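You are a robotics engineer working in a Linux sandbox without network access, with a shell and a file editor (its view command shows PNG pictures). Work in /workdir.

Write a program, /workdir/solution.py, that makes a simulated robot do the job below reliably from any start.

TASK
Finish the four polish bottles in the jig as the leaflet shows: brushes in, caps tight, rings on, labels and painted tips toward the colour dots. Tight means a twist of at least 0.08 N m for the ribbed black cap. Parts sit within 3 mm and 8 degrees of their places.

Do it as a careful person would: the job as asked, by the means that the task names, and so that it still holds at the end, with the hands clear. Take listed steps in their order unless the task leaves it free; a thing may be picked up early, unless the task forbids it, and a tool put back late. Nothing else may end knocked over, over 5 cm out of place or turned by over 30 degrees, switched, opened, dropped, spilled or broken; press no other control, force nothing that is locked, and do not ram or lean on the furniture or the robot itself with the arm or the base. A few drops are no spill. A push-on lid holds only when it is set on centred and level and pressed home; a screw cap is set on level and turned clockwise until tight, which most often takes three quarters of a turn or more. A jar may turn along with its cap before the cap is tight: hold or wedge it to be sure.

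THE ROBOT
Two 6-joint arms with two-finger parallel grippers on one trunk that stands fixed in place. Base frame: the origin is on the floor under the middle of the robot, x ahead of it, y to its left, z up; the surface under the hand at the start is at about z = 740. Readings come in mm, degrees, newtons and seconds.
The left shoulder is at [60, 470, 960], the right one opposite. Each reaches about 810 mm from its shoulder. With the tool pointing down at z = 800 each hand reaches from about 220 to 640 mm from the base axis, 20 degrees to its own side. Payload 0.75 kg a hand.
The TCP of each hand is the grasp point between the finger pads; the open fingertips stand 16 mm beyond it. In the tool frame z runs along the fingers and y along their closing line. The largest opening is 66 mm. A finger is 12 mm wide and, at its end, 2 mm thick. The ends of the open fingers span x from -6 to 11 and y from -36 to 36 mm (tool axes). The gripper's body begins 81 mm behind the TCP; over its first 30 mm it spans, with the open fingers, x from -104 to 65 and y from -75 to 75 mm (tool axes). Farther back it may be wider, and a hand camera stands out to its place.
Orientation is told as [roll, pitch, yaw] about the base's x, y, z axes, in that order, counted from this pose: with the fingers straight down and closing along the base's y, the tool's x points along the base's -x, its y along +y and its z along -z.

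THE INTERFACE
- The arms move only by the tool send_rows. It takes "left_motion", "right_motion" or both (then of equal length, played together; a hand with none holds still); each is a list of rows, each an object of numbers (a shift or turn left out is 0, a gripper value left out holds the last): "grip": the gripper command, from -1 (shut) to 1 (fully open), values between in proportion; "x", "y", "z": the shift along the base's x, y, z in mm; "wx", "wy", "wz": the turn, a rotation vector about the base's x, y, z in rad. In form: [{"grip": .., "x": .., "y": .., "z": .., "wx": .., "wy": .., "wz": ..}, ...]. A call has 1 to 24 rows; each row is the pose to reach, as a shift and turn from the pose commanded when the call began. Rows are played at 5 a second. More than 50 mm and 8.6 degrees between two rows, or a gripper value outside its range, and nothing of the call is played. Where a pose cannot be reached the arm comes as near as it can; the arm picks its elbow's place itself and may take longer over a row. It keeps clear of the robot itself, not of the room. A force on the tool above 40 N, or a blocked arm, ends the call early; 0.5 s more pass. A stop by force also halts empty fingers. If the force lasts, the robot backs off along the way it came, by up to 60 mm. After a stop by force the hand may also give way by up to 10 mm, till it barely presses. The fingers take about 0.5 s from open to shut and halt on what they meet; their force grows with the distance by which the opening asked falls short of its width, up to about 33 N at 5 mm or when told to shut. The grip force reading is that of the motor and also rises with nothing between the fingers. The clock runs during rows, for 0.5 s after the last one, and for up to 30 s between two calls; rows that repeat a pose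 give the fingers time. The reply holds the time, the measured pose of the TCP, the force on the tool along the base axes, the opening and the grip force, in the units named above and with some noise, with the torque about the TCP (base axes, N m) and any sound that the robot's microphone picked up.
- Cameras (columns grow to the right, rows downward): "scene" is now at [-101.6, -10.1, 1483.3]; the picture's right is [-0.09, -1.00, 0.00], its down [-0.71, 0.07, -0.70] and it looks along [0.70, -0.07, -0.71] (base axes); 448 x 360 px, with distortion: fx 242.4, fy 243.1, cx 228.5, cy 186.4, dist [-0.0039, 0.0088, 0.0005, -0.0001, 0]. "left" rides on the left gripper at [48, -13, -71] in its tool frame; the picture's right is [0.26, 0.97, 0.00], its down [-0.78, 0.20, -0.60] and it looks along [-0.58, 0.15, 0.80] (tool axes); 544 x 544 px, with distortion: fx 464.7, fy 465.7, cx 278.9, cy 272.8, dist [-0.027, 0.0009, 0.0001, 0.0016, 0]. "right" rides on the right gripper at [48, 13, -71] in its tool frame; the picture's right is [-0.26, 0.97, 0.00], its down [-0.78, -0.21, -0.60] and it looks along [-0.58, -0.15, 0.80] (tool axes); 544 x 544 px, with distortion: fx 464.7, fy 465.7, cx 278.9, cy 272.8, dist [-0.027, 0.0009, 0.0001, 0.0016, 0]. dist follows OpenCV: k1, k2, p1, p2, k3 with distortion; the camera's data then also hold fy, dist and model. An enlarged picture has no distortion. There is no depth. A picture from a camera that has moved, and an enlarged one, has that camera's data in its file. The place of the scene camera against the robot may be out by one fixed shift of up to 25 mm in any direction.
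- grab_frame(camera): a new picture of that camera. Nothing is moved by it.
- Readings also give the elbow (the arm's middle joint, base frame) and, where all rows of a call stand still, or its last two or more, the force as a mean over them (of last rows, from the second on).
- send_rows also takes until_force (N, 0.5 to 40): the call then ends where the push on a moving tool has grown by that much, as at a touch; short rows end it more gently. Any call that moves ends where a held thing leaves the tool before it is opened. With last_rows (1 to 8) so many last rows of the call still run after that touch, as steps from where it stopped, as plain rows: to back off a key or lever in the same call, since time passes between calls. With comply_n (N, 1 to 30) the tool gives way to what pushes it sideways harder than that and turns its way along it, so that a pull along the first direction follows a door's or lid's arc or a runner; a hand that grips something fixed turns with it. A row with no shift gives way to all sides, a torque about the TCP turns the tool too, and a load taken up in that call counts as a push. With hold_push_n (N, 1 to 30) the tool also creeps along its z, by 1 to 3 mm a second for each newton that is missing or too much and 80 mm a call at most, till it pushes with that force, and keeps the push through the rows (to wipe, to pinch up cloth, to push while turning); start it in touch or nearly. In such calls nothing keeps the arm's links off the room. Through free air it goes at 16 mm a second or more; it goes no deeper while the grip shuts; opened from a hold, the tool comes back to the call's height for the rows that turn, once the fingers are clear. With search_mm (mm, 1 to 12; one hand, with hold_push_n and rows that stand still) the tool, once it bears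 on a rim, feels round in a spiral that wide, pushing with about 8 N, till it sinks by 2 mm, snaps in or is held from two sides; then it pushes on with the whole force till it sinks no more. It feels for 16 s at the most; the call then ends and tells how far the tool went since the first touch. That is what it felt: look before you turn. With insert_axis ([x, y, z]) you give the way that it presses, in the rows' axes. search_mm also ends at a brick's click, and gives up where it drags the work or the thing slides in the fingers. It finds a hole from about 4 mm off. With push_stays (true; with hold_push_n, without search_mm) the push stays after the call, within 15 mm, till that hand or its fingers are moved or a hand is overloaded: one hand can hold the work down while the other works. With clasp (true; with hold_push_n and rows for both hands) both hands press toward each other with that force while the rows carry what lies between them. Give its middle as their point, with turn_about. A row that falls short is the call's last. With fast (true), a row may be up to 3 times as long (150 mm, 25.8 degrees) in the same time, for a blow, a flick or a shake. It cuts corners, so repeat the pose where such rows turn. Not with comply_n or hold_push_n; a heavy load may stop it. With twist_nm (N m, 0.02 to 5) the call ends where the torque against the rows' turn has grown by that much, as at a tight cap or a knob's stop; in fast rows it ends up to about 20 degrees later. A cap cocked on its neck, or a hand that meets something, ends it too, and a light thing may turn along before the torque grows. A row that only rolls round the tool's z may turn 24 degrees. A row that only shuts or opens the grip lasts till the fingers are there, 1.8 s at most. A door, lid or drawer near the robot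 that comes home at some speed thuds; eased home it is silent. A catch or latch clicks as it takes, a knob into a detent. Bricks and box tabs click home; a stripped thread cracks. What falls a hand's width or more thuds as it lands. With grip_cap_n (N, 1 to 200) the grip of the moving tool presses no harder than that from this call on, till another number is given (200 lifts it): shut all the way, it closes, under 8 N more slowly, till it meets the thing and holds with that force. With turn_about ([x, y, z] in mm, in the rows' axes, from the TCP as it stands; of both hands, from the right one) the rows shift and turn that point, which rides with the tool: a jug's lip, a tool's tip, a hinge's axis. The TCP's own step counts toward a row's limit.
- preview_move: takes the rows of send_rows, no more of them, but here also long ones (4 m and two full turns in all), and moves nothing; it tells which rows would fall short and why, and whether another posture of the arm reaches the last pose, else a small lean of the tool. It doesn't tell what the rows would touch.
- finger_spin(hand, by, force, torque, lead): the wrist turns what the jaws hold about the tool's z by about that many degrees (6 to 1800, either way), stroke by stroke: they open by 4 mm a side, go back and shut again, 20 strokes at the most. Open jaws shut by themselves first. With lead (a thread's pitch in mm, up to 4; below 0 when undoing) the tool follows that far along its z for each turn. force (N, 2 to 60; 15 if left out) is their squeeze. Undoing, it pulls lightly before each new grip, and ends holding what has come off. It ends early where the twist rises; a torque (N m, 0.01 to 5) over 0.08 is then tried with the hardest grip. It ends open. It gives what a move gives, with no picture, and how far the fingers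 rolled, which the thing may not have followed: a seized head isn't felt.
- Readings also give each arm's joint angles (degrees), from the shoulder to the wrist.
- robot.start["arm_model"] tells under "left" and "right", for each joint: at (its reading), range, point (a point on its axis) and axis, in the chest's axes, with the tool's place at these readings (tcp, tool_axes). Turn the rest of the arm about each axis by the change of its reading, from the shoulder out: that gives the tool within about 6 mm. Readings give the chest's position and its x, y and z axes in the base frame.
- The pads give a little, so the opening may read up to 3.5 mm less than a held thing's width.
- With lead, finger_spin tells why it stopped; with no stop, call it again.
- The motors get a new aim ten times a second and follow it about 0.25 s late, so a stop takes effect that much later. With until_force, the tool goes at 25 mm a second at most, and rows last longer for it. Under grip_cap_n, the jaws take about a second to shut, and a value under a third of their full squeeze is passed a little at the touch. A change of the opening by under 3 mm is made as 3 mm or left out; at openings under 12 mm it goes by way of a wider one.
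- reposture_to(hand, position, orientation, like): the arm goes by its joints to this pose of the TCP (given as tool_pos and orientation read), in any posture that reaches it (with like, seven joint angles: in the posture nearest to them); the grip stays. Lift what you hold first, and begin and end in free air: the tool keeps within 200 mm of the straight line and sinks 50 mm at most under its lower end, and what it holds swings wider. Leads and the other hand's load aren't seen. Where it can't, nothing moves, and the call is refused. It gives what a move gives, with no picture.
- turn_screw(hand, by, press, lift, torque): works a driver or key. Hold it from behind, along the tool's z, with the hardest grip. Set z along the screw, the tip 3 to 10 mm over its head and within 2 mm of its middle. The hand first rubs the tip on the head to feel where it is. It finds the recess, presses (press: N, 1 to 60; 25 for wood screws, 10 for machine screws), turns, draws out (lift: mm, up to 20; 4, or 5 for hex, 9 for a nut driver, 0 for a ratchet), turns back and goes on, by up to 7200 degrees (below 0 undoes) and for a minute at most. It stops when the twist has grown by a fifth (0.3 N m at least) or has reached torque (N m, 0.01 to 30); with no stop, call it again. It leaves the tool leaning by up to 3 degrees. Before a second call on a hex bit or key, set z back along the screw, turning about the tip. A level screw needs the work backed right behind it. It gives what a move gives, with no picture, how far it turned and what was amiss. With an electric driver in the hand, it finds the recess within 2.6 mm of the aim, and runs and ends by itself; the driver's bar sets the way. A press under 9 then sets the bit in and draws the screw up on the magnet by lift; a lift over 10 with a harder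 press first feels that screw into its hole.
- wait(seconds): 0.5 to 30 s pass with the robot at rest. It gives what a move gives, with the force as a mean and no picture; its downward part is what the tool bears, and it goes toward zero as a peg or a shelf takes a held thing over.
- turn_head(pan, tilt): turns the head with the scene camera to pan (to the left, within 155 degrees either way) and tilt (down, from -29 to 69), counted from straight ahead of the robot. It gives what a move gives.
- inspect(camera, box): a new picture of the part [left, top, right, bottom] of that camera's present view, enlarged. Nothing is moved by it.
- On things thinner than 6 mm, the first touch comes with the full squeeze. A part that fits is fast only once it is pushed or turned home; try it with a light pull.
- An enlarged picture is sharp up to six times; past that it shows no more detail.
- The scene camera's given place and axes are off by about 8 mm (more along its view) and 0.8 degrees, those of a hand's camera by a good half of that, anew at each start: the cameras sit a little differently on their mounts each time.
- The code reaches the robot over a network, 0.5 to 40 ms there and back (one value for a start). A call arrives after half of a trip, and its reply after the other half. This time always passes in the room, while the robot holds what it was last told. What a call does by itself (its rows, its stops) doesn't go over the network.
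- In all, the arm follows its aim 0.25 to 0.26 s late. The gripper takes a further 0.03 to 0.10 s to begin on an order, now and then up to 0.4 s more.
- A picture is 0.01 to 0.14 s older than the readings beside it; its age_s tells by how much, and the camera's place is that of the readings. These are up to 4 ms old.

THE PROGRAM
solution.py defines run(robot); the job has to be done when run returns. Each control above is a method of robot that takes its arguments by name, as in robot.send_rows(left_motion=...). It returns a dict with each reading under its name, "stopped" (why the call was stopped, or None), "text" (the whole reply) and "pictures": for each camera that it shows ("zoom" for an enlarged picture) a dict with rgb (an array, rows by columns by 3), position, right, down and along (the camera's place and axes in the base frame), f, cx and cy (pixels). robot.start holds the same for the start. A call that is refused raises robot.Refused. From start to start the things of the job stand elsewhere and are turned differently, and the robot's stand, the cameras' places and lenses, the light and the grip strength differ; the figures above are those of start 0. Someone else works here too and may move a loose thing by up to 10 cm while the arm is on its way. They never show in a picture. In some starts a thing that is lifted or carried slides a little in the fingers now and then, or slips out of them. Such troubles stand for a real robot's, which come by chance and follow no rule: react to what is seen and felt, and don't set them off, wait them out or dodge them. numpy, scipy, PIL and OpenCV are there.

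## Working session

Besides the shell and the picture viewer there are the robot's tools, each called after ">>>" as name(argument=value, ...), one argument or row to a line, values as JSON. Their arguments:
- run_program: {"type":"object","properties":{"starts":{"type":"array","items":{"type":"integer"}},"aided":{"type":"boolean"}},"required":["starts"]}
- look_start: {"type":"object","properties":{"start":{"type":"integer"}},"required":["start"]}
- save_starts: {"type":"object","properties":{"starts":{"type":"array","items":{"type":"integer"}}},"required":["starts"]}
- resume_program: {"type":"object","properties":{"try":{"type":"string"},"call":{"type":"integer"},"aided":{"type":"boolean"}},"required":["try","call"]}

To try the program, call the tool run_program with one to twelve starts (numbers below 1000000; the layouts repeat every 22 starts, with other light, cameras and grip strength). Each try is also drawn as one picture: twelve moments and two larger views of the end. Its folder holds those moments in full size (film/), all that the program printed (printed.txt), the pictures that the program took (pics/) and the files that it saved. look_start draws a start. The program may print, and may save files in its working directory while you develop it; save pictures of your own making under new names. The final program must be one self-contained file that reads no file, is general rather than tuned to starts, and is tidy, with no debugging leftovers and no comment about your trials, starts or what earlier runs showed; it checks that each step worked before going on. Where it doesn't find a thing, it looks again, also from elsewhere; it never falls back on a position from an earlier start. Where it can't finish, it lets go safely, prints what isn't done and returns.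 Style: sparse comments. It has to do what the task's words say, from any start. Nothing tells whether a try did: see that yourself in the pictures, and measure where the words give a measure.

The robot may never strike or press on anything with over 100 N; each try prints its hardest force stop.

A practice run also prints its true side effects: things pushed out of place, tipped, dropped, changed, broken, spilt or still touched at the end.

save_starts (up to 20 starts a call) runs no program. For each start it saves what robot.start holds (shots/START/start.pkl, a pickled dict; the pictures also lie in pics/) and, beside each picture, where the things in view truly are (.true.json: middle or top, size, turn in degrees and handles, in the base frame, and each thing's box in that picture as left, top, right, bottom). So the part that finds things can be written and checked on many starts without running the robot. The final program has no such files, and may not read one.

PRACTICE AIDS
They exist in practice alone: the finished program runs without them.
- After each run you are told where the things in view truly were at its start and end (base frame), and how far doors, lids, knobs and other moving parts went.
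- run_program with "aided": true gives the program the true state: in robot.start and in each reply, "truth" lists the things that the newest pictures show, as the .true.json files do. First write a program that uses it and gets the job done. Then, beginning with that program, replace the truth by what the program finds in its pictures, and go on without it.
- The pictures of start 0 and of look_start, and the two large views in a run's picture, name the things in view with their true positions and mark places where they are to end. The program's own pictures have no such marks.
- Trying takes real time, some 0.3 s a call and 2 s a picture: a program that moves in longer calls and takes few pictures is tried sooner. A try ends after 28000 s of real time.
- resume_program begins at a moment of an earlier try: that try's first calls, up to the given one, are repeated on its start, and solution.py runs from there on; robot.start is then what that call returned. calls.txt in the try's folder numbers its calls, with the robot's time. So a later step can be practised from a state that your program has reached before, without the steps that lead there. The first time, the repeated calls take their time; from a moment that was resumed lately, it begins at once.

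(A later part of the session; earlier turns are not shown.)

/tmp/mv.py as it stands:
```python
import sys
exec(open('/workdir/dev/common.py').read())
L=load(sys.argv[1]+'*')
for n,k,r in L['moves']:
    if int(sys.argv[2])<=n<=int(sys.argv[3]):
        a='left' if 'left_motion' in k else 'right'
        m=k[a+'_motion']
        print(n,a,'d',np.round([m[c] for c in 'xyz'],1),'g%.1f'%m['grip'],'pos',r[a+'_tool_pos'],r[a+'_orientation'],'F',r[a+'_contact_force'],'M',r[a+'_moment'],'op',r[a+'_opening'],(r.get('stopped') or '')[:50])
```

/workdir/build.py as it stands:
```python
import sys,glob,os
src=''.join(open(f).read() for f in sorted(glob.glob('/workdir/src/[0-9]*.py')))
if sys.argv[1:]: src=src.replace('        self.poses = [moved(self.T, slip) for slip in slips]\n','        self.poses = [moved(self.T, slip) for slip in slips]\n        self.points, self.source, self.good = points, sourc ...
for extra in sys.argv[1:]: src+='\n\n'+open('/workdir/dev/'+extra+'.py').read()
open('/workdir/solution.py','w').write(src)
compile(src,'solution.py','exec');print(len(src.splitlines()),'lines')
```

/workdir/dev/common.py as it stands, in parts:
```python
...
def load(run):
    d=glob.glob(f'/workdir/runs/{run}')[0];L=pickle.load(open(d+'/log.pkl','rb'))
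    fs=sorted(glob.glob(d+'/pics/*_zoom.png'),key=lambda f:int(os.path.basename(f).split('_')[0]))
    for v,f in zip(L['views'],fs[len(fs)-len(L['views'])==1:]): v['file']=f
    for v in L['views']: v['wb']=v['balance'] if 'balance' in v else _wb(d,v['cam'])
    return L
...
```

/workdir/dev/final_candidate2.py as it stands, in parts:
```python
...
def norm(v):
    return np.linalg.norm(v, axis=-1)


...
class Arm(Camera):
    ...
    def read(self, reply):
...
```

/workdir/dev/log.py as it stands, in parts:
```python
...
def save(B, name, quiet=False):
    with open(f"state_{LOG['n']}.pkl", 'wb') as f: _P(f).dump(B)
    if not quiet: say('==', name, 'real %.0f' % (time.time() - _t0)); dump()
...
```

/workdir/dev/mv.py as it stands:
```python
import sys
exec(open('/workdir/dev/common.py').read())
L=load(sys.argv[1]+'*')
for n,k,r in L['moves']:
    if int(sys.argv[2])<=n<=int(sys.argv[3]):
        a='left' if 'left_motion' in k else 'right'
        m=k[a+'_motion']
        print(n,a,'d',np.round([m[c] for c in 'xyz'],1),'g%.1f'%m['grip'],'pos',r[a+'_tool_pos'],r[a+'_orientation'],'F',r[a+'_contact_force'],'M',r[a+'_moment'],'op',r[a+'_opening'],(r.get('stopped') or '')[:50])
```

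View /workdir/m1.png

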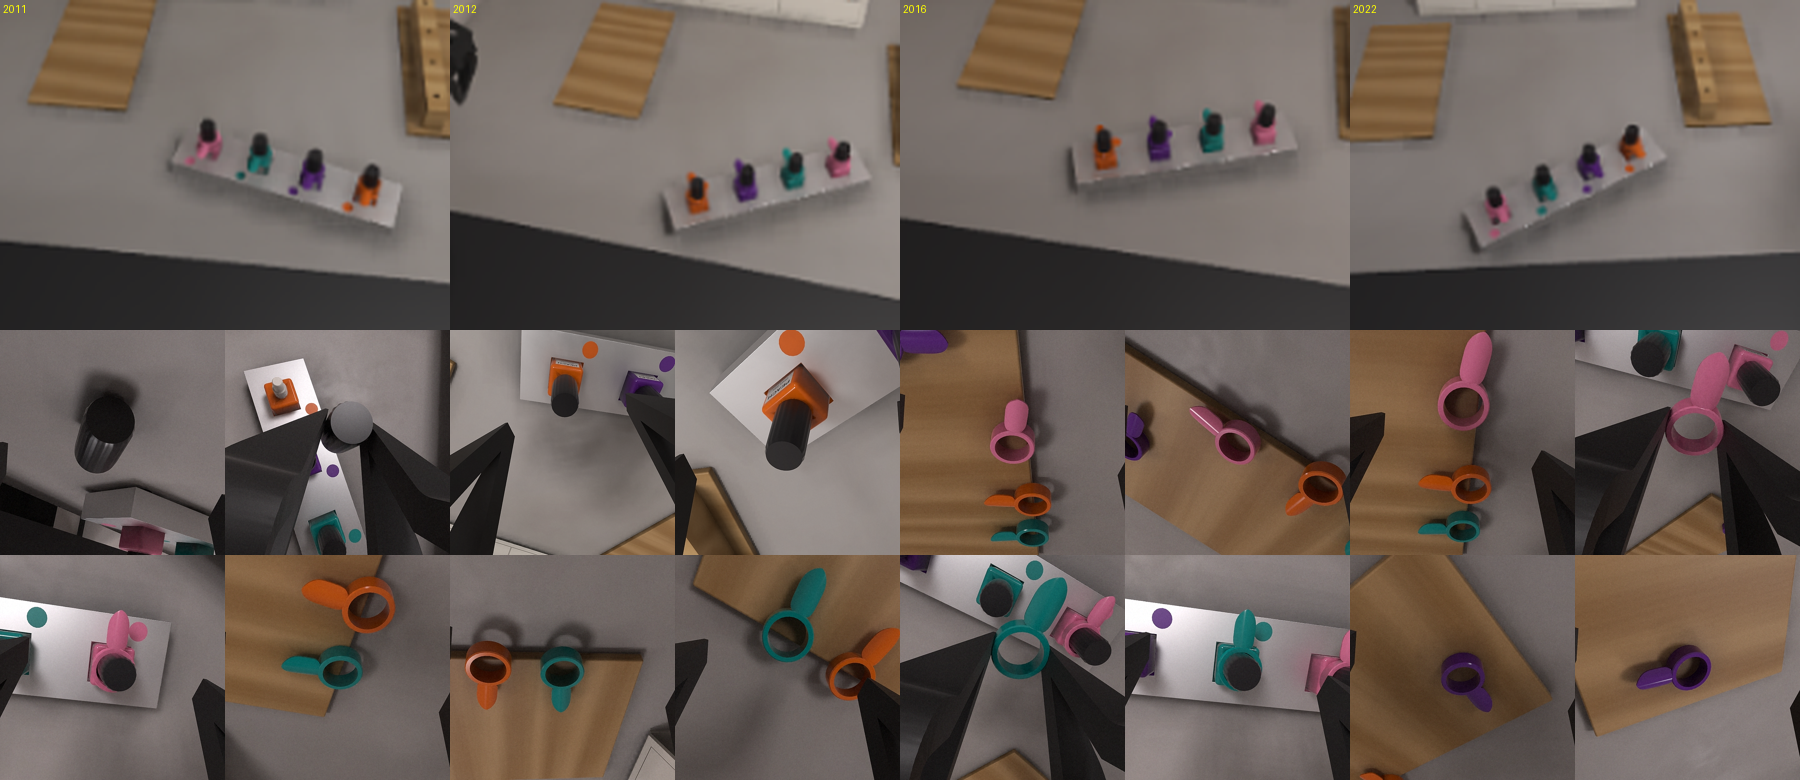

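```bash
cd /workdir && cp solution.py dev/final_candidate2.py && python3 build.py log trace && md5sum solution.py
```

```text
2550 lines
34897f0df11de4cc720bb7514d61b1d8  solution.py
```

>>> run_program(
  starts=[2018],
  aided=true,
)

```text
start 2018: the program ran to its end; ended at 2035 s after 1346 calls; force stops 0; side effects: none; picture: runs/051_start2018/film.png
truly, at the start (base frame, mm): capping jig middle [547.0, -53.0, 752.0], turned -168.0 degrees; square pink bottle middle [606.0, 262.0, 772.0], turned -65.0 degrees; bottle brush middle [477.0, -209.0, 778.0], turned -90.0 degrees; pink swatch ring middle [542.0, 348.0, 753.0], turned -90.0 degrees; square teal bottle middle [496.0, 250.0, 772.0], turned -130.0 degrees; bottle brush middle [543.0, -209.0, 778.0], turned -90.0 degrees; teal swatch ring middle [723.0, 341.0, 748.0], turned 55.0 degrees; square purple bottle middle [675.0, 272.0, 772.0], turned -90.0 degrees; bottle brush middle [609.0, -209.0, 778.0], turned -90.0 degrees; purple swatch ring middle [476.0, 348.0, 753.0], turned -90.0 degrees; square orange bottle middle [543.0, 272.0, 772.0], turned -90.0 degrees; bottle brush middle [675.0, -209.0, 778.0], turned -90.0 degrees; orange swatch ring middle [628.0, 363.0, 753.0], turned -39.0 degrees; ribbed black cap middle [418.0, -286.0, 750.0], turned 171.0 degrees; ribbed black cap middle [523.0, -376.0, 750.0], turned 90.0 degrees; ribbed black cap middle [469.0, -368.0, 750.0], turned 73.0 degrees
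truly, at the end (base frame, mm): capping jig middle [293.0, 6.0, 752.0], turned -96.0 degrees; square pink bottle middle [307.0, 113.0, 773.0], turned -96.0 degrees; pink swatch ring middle [297.0, 114.0, 790.0], turned -96.0 degrees; square teal bottle middle [300.0, 42.0, 773.0], turned -96.0 degrees; teal swatch ring middle [289.0, 43.0, 790.0], turned -97.0 degrees; square purple bottle middle [293.0, -30.0, 773.0], turned -96.0 degrees; purple swatch ring middle [282.0, -28.0, 790.0], turned -96.0 degrees; square orange bottle middle [285.0, -102.0, 773.0], turned -96.0 degrees; orange swatch ring middle [275.0, -101.0, 790.0], turned -93.0 degrees; ribbed black cap middle [307.0, 113.0, 803.0], turned 42.0 degrees; ribbed black cap middle [293.0, -30.0, 803.0], turned -106.0 degrees; ribbed black cap middle [300.0, 42.0, 803.0], turned 51.0 degrees; ribbed black cap middle [285.0, -102.0, 803.0], turned 156.0 degrees; black powder jar middle [446.0, -490.0, 761.0], turned -90.0 degrees; purple powder jar middle [446.0, -555.0, 761.0], turned -90.0 degrees; yellow powder jar middle [511.0, -490.0, 761.0], turned -90.0 degrees
All four bottles are finished.
```

```bash
cd /workdir && python3 build.py && md5sum solution.py dev/final_candidate2.py && python3 - <<'E'
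import glob, json, os
def seq(run):
    fs=sorted(glob.glob(run+'/pics/*_zoom.json'), key=lambda f:int(os.path.basename(f).split('_')[0]))
    out=[]
    for f in fs:
        p=json.load(open(f))['position']; out.append((int(os.path.basename(f).split('_')[0]), p[2]>1300))
    groups=[];cur=[]
    for n,s in out:
        if s: cur.append(n)
        elif cur: groups.append(cur);cur=[]
    if cur: groups.append(cur)
    return len(out),groups
for r in sorted(glob.glob('runs/049_*')+glob.glob('runs/050_*')):
    n,g=seq(r); print(os.path.basename(r),n,' '.join(f'{x[0]}x{len(x)}' for x in g))
E
```

```text
2410 lines
a2b047c47bd23e70d8b023470224e7b7  solution.py
a2b047c47bd23e70d8b023470224e7b7  dev/final_candidate2.py
049_start2000 142 4x2 40x7 72x2 96x2 112x2 1018x8 1348x2
049_start2001 140 4x2 41x7 72x2 90x2 627x2 985x4 1021x2
049_start2002 198 4x2 41x13 79x2 103x2 1013x5 1231x2 1241x2 1338x14 1361x2 1388x2 1395x2 1404x2 1412x2 1421x2 1429x2 1438x2 1447x2 1454x2
049_start2003 130 4x2 40x7 71x2 89x2 108x2 601x2
049_start2004 138 4x2 41x7 73x2 91x2 111x2 1317x2 1401x3
049_start2005 129 4x2 42x7 73x2 93x2 1233x2
049_start2006 153 4x2 38x7 66x2 90x2 109x2 1366x2 1398x2 1548x2 1583x2 1605x2
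049_start2007 132 4x2 41x7 69x2 91x2 107x2 1348x2
049_start2008 155 4x2 38x7 71x2 96x2 113x2 142x6 1318x2 1361x2 1432x3
049_start2009 133 4x2 35x7 66x2 84x2 104x2 120x2 136x2
049_start2010 152 4x2 41x7 69x2 92x2 284x2 583x2 1336x2
050_start2011 135 4x2 36x7 63x2 84x2 102x2 118x2 452x1 1173x2 1267x2
050_start2012 123 4x2 38x7 66x2 88x2 1120x2
050_start2013 135 4x2 38x7 58x2 75x2 97x2 113x2
050_start2014 126 4x2 40x7 69x2 90x2
050_start2015 139 4x2 37x7 66x2 90x2 111x2 128x2 501x1
050_start2016 165 4x2 38x7 66x2 84x2 101x2 121x2 138x2 154x2 170x2 342x8 793x2 1116x6 1427x2
050_start2017 135 4x2 43x7 67x2 90x2 111x2 524x2 1288x2
050_start2018 140 4x2 39x7 67x2 90x2 106x2 125x2 141x2 1231x6
050_start2019 139 4x2 40x7 71x2 88x2 108x2 1208x2 1228x6
050_start2020 149 3x2 43x13 82x2 107x2 128x2 145x2 527x1 1383x2 1417x3
050_start2021 156 4x2 38x8 66x2 83x2 100x2 119x2 135x2 892x2 1331x2 1339x2 1424x4
050_start2022 133 4x2 37x7 68x2 92x2 986x9
```

```bash
cd /workdir && cat > dev/sheet.py <<'E'
# sheet RUN centre[,centre...] before after : pictures around picture numbers
import sys, glob, json, os
from PIL import Image, ImageDraw
rows=[]
b,a=int(sys.argv[1]),int(sys.argv[2])
for spec in sys.argv[3:]:
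    run,c=spec.split(':'); c=int(c)
    fs=sorted(glob.glob(f'runs/0*_start{run}/pics/*_zoom.png'), key=lambda f:(f.split('/')[1],int(os.path.basename(f).split('_')[0])))
    fs=[f for f in fs if f.split('/')[1]==fs[0].split('/')[1]]
    ns=[int(os.path.basename(f).split('_')[0]) for f in fs]; i=ns.index(c)
    rows.append([(run,ns[k],fs[k]) for k in range(max(i-b,0),min(i+a+1,len(fs)))])
S=1800//(a+b+1)
out=Image.new('RGB',(S*(a+b+1),S*len(rows))); d=ImageDraw.Draw(out)
for r,row in enumerate(rows):
    for k,(run,n,f) in enumerate(row):
        out.paste(Image.open(f).resize((S,S)),(k*S,r*S)); d.text((k*S+2,r*S+2),f'{run}:{n}',fill='yellow')
out.save('m1.png')
E
python3 dev/sheet.py 4 5 2018:67 2018:106 2018:141 2018:1231 2019:1228 2022:986 2016:342 2016:1116 2000:1018 2008:142
```

```text
(no output)
```

View /workdir/m1.png

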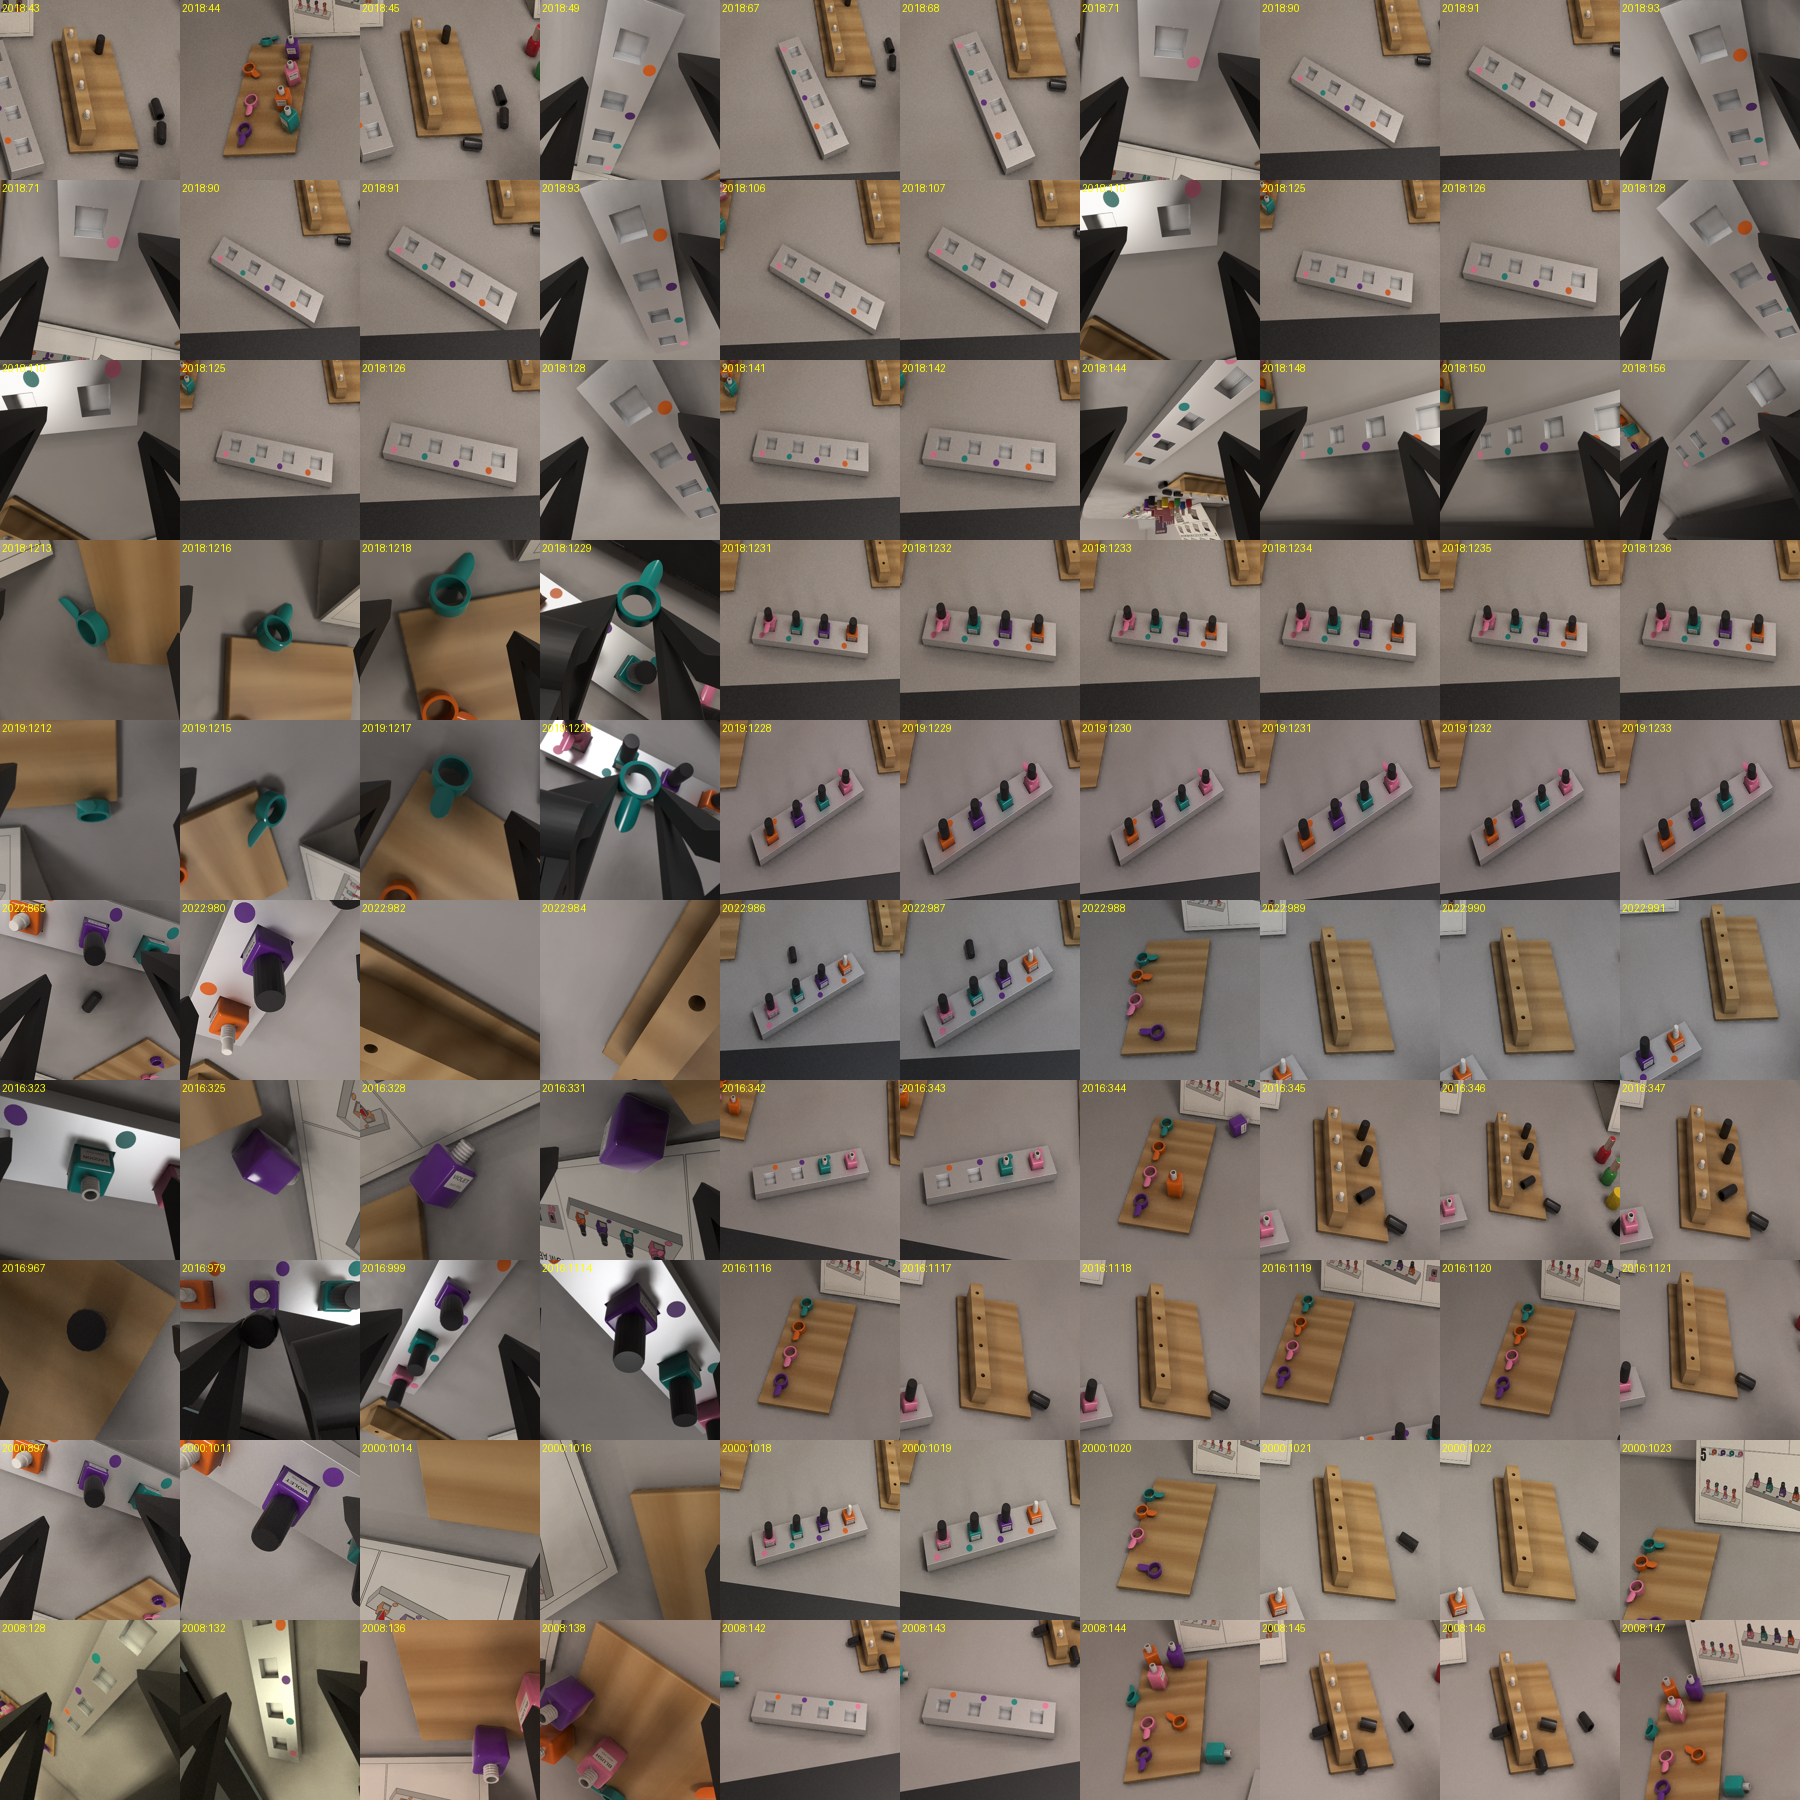

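```bash
cd /workdir && awk 'NR>1{printf "%s:%.1f%s ", $1,$2-p,($4=="inspect"?"i":"")} {p=$2}' runs/050_start2018/calls.txt | cut -d' ' -f44-145 | fold -w 200; python3 dev/sheet.py 4 5 2001:627 2001:985 2003:601 2010:284 2010:583 2011:452 2015:501 2017:524 2020:527 2021:892
```

```text
45:1.3 46:1.3 47:1.3 48:1.3 49:0.7 50:1.5 51:1.1 52:3.5 53:0.0i 54:0.1i 55:5.8 56:0.0i 57:1.5 58:1.6 59:1.7 60:1.7 61:1.5 62:1.3 63:1.3 64:1.3 65:1.5 66:1.3 67:1.4 68:0.7 69:1.5 70:1.1 71:4.6 72:0.0i 
73:0.0i 74:4.9 75:0.0i 76:1.6 77:1.5 78:1.7 79:1.5 80:1.3 81:1.1 82:0.7 83:1.5 84:1.1 85:3.5 86:0.0i 87:0.0i 88:5.4 89:0.0i 90:1.6 91:1.5 92:1.7 93:1.5 94:1.3 95:1.4 96:1.3 97:1.3 98:0.7 99:1.5 100:1.
5 101:3.6 102:0.0i 103:0.0i 104:4.9 105:0.0i 106:1.6 107:1.5 108:1.7 109:1.7 110:1.4 111:1.3 112:0.7 113:1.5 114:1.1 115:3.5 116:0.0i 117:0.0i 118:4.3 119:0.0i 120:5.4 121:1.9 122:0.0i 123:1.7 124:0.0
i 125:5.4 126:3.5 127:5.3 128:2.0 129:0.0i 130:5.4 131:1.3 132:0.0i 133:4.5 134:0.0i 135:4.8 136:4.1 137:0.0i 138:5.1 139:0.0i 140:3.8 141:0.0i 142:1.2 143:0.9 144:1.7 145:1.7 146:1.7
```

View /workdir/m1.png

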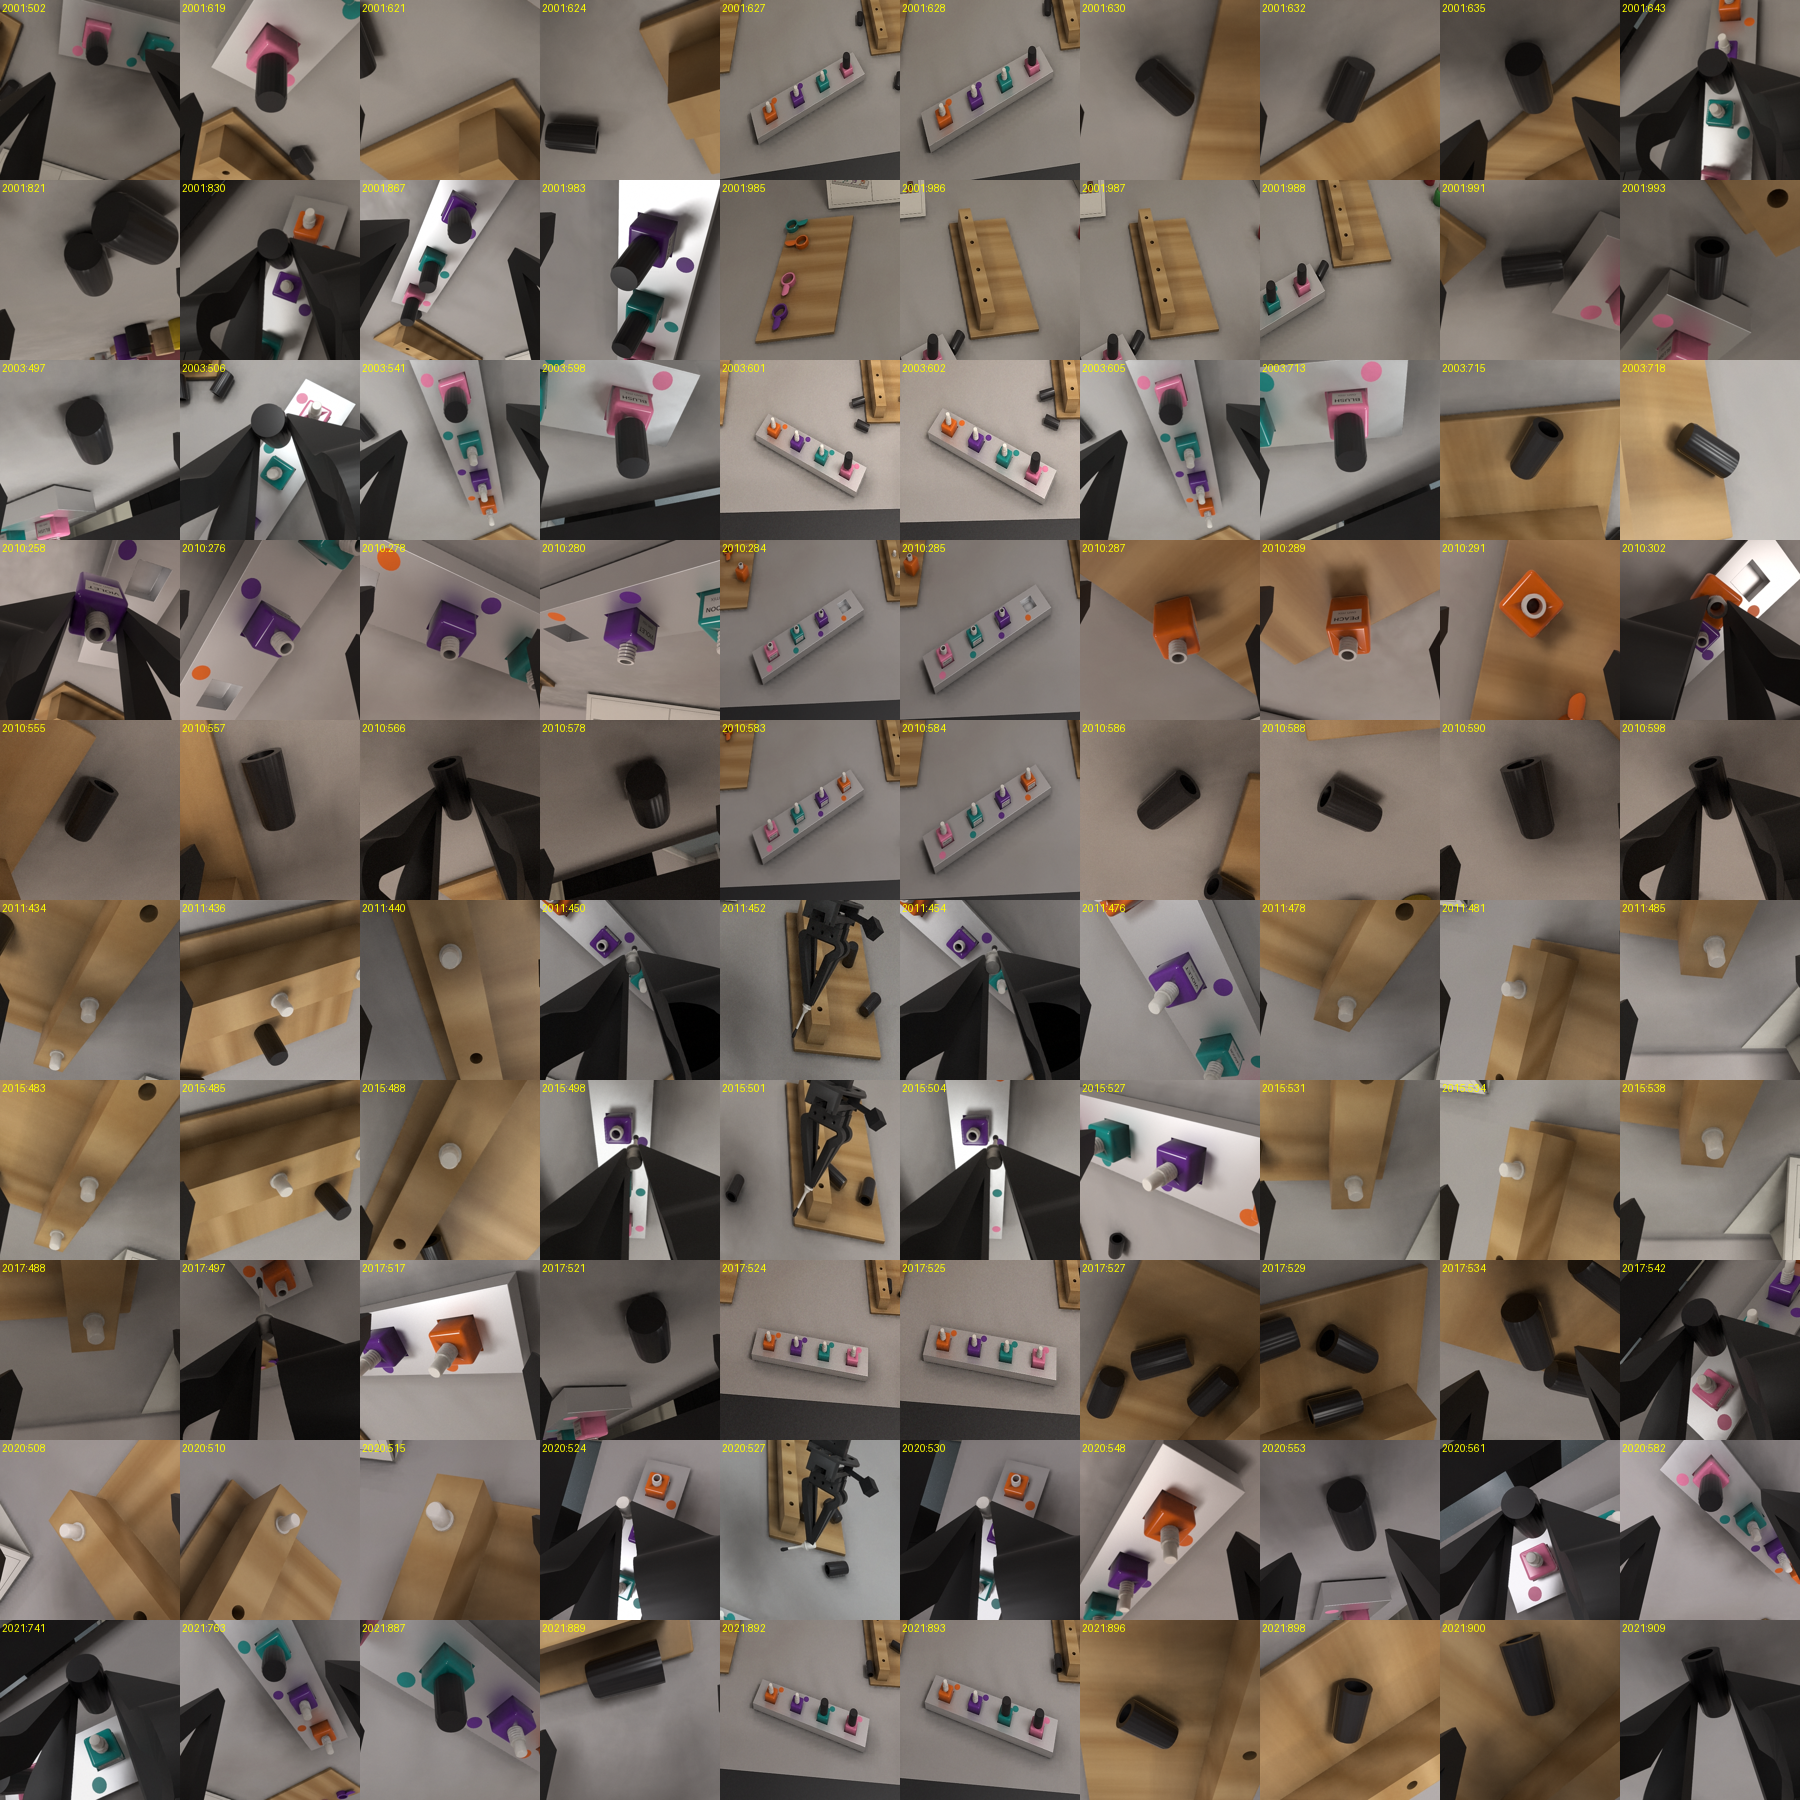

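```bash
cd /workdir && cat > solution.py <<'E'
def run(robot):
    s = robot.start
    print(s.get("stopped"), s["left_tool_pos"], s["left_contact_force"], s["right_tool_pos"], s["right_contact_force"])
E
python3 - <<'E'
L=[l.split() for l in open('/workdir/runs/050_start2018/calls.txt')]
t=[float(l[1]) for l in L]
print(' '.join(f"{l[0]}:{t[i]-t[i-1]:.1f}{'i' if l[3]=='inspect' else ''}" for i,l in enumerate(L) if 0<i<46))
E
```

```text
2:3.5 3:0.0i 4:0.0i 5:5.2 6:1.5 7:0.0i 8:1.8 9:0.0i 10:5.4 11:0.7 12:0.0i 13:5.5 14:2.3 15:0.0i 16:5.4 17:1.3 18:4.9 19:1.3 20:0.0i 21:2.4 22:0.0i 23:5.4 24:3.1 25:0.0i 26:5.2 27:0.0i 28:5.4 29:1.5 30:0.0i 31:0.1i 32:0.0i 33:0.0i 34:0.1i 35:0.0i 36:5.8i 37:6.4 38:0.0i 39:1.6 40:1.5 41:1.7 42:1.6 43:1.3 44:1.3 45:1.3 46:1.3
```

>>> resume_program(
  try="050_start2018",
  call=117,
)

```text
start 2018: the program ran to its end; ended at 193 s after 0 calls; force stops 1, the hardest at 40 N; side effects: none; picture: runs/052_start2018/film.png
truly, at the start (base frame, mm): capping jig middle [547.0, -53.0, 752.0], turned -168.0 degrees; square pink bottle middle [606.0, 262.0, 772.0], turned -65.0 degrees; bottle brush middle [477.0, -209.0, 778.0], turned -90.0 degrees; pink swatch ring middle [542.0, 348.0, 753.0], turned -90.0 degrees; square teal bottle middle [496.0, 250.0, 772.0], turned -130.0 degrees; bottle brush middle [543.0, -209.0, 778.0], turned -90.0 degrees; teal swatch ring middle [723.0, 341.0, 748.0], turned 55.0 degrees; square purple bottle middle [675.0, 272.0, 772.0], turned -90.0 degrees; bottle brush middle [609.0, -209.0, 778.0], turned -90.0 degrees; purple swatch ring middle [476.0, 348.0, 753.0], turned -90.0 degrees; square orange bottle middle [543.0, 272.0, 772.0], turned -90.0 degrees; bottle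 brush middle [675.0, -209.0, 778.0], turned -90.0 degrees; orange swatch ring middle [628.0, 363.0, 753.0], turned -39.0 degrees; ribbed black cap middle [418.0, -286.0, 750.0], turned 171.0 degrees; ribbed black cap middle [523.0, -376.0, 750.0], turned 90.0 degrees; ribbed black cap middle [469.0, -368.0, 750.0], turned 73.0 degrees
truly, at the end (base frame, mm): capping jig middle [317.0, 12.0, 752.0], turned -99.0 degrees; square pink bottle middle [606.0, 262.0, 772.0], turned -65.0 degrees; bottle brush middle [477.0, -209.0, 778.0], turned -90.0 degrees; pink swatch ring middle [542.0, 348.0, 753.0], turned -90.0 degrees; square teal bottle middle [496.0, 250.0, 772.0], turned -130.0 degrees; teal swatch ring middle [723.0, 341.0, 748.0], turned 55.0 degrees; square purple bottle middle [675.0, 272.0, 772.0], turned -90.0 degrees; purple swatch ring middle [476.0, 348.0, 753.0], turned -90.0 degrees; square orange bottle middle [543.0, 272.0, 772.0], turned -90.0 degrees; orange swatch ring middle [628.0, 363.0, 753.0], turned -39.0 degrees; ribbed black cap middle [418.0, -286.0, 750.0], turned 171.0 degrees; ribbed black cap middle [523.0, -376.0, 750.0], turned 90.0 degrees; ribbed black cap middle [469.0, -368.0, 750.0], turned 73.0 degrees; ribbed black cap middle [675.0, -281.0, 766.0], turned -90.0 degrees; black powder jar middle [446.0, -490.0, 761.0], turned -90.0 degrees; purple powder jar middle [446.0, -555.0, 761.0], turned -90.0 degrees
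None [296.4, 448.0, 933.7] [2.9, -0.6, -1.3] [299.2, -451.4, 930.9] [6.8, 1.7, 0.9]
```

>>> resume_program(
  try="050_start2018",
  call=81,
)

```text
start 2018: the program ran to its end; ended at 141 s after 0 calls; force stops 1, the hardest at 40 N; side effects: none; picture: runs/053_start2018/film.png
truly, at the start (base frame, mm): capping jig middle [547.0, -53.0, 752.0], turned -168.0 degrees; square pink bottle middle [606.0, 262.0, 772.0], turned -65.0 degrees; bottle brush middle [477.0, -209.0, 778.0], turned -90.0 degrees; pink swatch ring middle [542.0, 348.0, 753.0], turned -90.0 degrees; square teal bottle middle [496.0, 250.0, 772.0], turned -130.0 degrees; bottle brush middle [543.0, -209.0, 778.0], turned -90.0 degrees; teal swatch ring middle [723.0, 341.0, 748.0], turned 55.0 degrees; square purple bottle middle [675.0, 272.0, 772.0], turned -90.0 degrees; bottle brush middle [609.0, -209.0, 778.0], turned -90.0 degrees; purple swatch ring middle [476.0, 348.0, 753.0], turned -90.0 degrees; square orange bottle middle [543.0, 272.0, 772.0], turned -90.0 degrees; bottle brush middle [675.0, -209.0, 778.0], turned -90.0 degrees; orange swatch ring middle [628.0, 363.0, 753.0], turned -39.0 degrees; ribbed black cap middle [418.0, -286.0, 750.0], turned 171.0 degrees; ribbed black cap middle [523.0, -376.0, 750.0], turned 90.0 degrees; ribbed black cap middle [469.0, -368.0, 750.0], turned 73.0 degrees
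truly, at the end (base frame, mm): capping jig middle [330.0, -48.0, 752.0], turned -121.0 degrees; square pink bottle middle [606.0, 262.0, 772.0], turned -65.0 degrees; pink swatch ring middle [542.0, 348.0, 753.0], turned -90.0 degrees; square teal bottle middle [496.0, 250.0, 772.0], turned -130.0 degrees; teal swatch ring middle [723.0, 341.0, 748.0], turned 55.0 degrees; square purple bottle middle [675.0, 272.0, 772.0], turned -90.0 degrees; purple swatch ring middle [476.0, 348.0, 753.0], turned -90.0 degrees; square orange bottle middle [543.0, 272.0, 772.0], turned -90.0 degrees; orange swatch ring middle [628.0, 363.0, 753.0], turned -39.0 degrees; ribbed black cap middle [675.0, -281.0, 766.0], turned -90.0 degrees; brush board middle [576.0, -245.0, 765.0], turned -90.0 degrees; bottle board middle [576.0, 310.0, 744.0], turned -90.0 degrees; black powder jar middle [446.0, -490.0, 761.0], turned -90.0 degrees; purple powder jar middle [446.0, -555.0, 761.0], turned -90.0 degrees
stopped in row 3 (right hand): the force on the tool passed its limit at 40 N (the readings are from after the stop); the commanded pose is now the measured one [294.3, 450.1, 933.4] [0.3, 0.3, -0.6] [283.2, -141.0, 765.3] [4.2, 5.1, -1.2]
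```

```bash
cd /workdir && python3 build.py && md5sum solution.py && python3 dev/mv.py 051_start2018 72 100 | cut -c1-190; cat > dev/pulls.py <<'E'
exec(open('/workdir/dev/common.py').read())
rows=[]
for d in sorted(glob.glob('/workdir/runs/04[78]_*')+glob.glob('/workdir/runs/051*')):
    L=pickle.load(open(d+'/log.pkl','rb'))
    for n,k,r in L['moves']:
        a='left' if 'left_motion' in k else 'right'
        if n<200 and r[a+'_opening']<3 and r[a+'_tool_pos'][2]<785 and norm(np.array([k[a+'_motion'][c] for c in 'xy']))>12:
            rows.append([*r[a+'_tool_pos'],*r[a+'_contact_force'],norm(np.array(r[a+'_contact_force']))])
rows=np.array(rows); print(len(rows))
print('z',np.percentile(rows[:,2],[0,5,50,95,100])); print('F',np.percentile(rows[:,6],[50,90,99,100]))
print(rows[np.argsort(-rows[:,6])[:10]])
E
python3 dev/pulls.py
```

```text
2410 lines
a2b047c47bd23e70d8b023470224e7b7  solution.py
73 left d [ 101.9 -435.2  -93.8] g1.0 pos [397.1, 20.6, 831.2] [-2.4, 1.9, -54.1] F [-8.2, 12.7, 1.1] M [0.06, 0.01, -0.07] op 66.0 
75 left d [-0.  0. -0.] g-1.0 pos [398.4, 18.5, 831.2] [-2.4, 1.6, -53.9] F [-2.5, 4.4, 2.1] M [0.13, 0.0, -0.04] op 0.0 
76 left d [  3.5   6.5 -37.7] g-1.0 pos [398.5, 20.9, 798.7] [-2.4, 1.5, -53.9] F [0.6, -1.9, 3.9] M [0.08, 0.12, 0.1] op 0.0 
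77 left d [ -0.7   1.2 -10.9] g-1.0 pos [397.8, 23.8, 786.1] [-2.2, 1.8, -54.0] F [-0.5, 0.8, 1.0] M [-0.04, -0.01, 0.04] op 0.0 
78 left d [  2.1  -5.5 -13. ] g-1.0 pos [399.1, 21.5, 772.1] [-2.3, 1.6, -53.9] F [-5.9, 7.4, 3.1] M [0.11, 0.02, -0.08] op 0.0 
79 left d [ 4.3 21.8 -2.3] g-1.0 pos [396.8, 31.3, 764.3] [-2.8, 0.8, -52.6] F [8.9, -15.9, -1.9] M [0.13, -0.04, -0.03] op 0.0 
80 left d [12.3 33.   3.2] g-1.0 pos [393.2, 51.1, 766.9] [-2.9, 2.3, -51.3] F [5.5, -17.0, -3.5] M [0.08, 0.0, 0.06] op 0.0 
81 left d [21.3 33.9  1.6] g-1.0 pos [404.4, 71.8, 772.4] [-2.8, 1.4, -49.1] F [-0.2, -17.8, 2.3] M [-0.12, 0.13, 0.13] op 0.0 
82 left d [-2.1 -7.7  0. ] g-1.0 pos [410.1, 77.5, 774.9] [-2.3, 1.6, -48.2] F [-14.4, 3.6, 3.9] M [-0.23, 0.07, 0.0] op 0.0 
83 left d [ 0.8 -1.5 68.5] g-1.0 pos [434.0, 104.6, 827.4] [-1.5, 2.6, -45.4] F [0.0, -0.3, -5.1] M [-0.06, -0.07, 0.1] op 0.0 
84 left d [0. 0. 0.] g1.0 pos [434.1, 105.1, 827.6] [-1.4, 2.8, -45.4] F [-5.2, 5.2, 0.0] M [-0.04, -0.12, 0.02] op 66.0 
85 left d [-143.4  349.2   86.9] g1.0 pos [295.9, 443.8, 934.8] [-2.2, 1.1, -10.9] F [6.2, -1.4, 1.0] M [-0.05, 0.09, 0.11] op 66.0 
88 left d [ 114.6 -383.   -96.5] g1.0 pos [409.5, 68.7, 832.0] [-2.4, 2.0, -49.5] F [-8.1, 10.4, 1.3] M [-0.08, -0.03, -0.07] op 66.0 
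90 left d [ 0. -0. -0.] g-1.0 pos [409.5, 68.5, 832.1] [-2.4, 2.1, -49.5] F [-9.0, 10.2, 1.1] M [-0.1, -0.01, -0.06] op 0.0 
91 left d [  4.2   6.  -37.9] g-1.0 pos [411.4, 69.5, 799.5] [-2.0, 1.7, -49.6] F [1.3, -0.9, 2.8] M [0.1, 0.08, 0.09] op 0.0 
92 left d [ -0.1  -0.8 -11.2] g-1.0 pos [411.7, 67.8, 788.2] [-2.5, 1.5, -49.7] F [-0.3, -0.9, 2.8] M [-0.01, 0.06, 0.11] op 0.0 
93 left d [ -0.4   1.1 -19. ] g-1.0 pos [412.0, 69.1, 769.2] [-2.2, 1.9, -49.0] F [0.4, -1.3, 2.4] M [0.07, 0.06, -0.07] op 0.0 
94 left d [-23.7  12.8   0.1] g-1.0 pos [395.1, 83.6, 765.4] [-2.0, 1.4, -49.4] F [10.8, -11.9, -0.7] M [0.16, 0.04, 0.05] op 0.0 
95 left d [-29.7  11.2   2.8] g-1.0 pos [367.7, 98.0, 767.1] [-1.7, 2.0, -50.9] F [11.5, -9.9, -2.3] M [0.14, 0.13, 0.05] op 0.0 
96 left d [-25.2   9.7   1.8] g-1.0 pos [344.8, 107.4, 769.6] [-2.0, 1.9, -52.3] F [11.6, -8.9, -2.4] M [0.12, 0.05, 0.0] op 0.0 
97 left d [-25.1  13.2   0.2] g-1.0 pos [318.2, 117.3, 772.3] [-2.1, 0.9, -53.9] F [9.8, -9.3, -1.6] M [0.14, 0.12, -0.05] op 0.0 
98 left d [-21.2  16.2  -1.7] g-1.0 pos [299.8, 128.8, 775.5] [-2.1, 0.9, -54.8] F [11.1, -12.4, 1.5] M [0.09, -0.02, -0.02] op 0.0 
99 left d [ 7.  -3.9 -0. ] g-1.0 pos [299.2, 129.1, 775.6] [-2.1, 1.6, -54.9] F [-1.0, 3.7, 4.9] M [-0.16, -0.08, 0.07] op 0.0 
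100 left d [ 1.3 -2.6 67.1] g-1.0 pos [294.2, 133.7, 827.6] [-2.2, 3.5, -55.5] F [0.8, 1.3, -5.0] M [-0.08, -0.03, 0.01] op 0.0 
381
z [763.6 765.9 772.1 775.8 778.5]
F [16.97 20.7  25.32 29.67]
[[358.2   14.4  772.7   -3.    25.6   14.7   29.67]
 [356.6    7.3  769.8   -5.4   23.4    9.    25.65]
 [343.3  -29.2  769.8   -5.2   21.6   12.4   25.44]
 [379.2   47.8  766.   -11.3   21.2    8.3   25.42]
 [352.1  -28.1  773.3   -2.9   23.3    9.4   25.29]
 [409.5  -35.8  767.    -7.1  -22.1    8.6   24.75]
 [388.6   22.4  774.2   -2.    21.5   11.7   24.56]
 [364.9   25.5  772.6   -3.9   18.4   15.1   24.12]
 [394.8  -18.7  773.6   -0.7   21.2   10.    23.45]
 [414.3   21.7  773.3   16.9  -15.4    0.1   22.86]]
```

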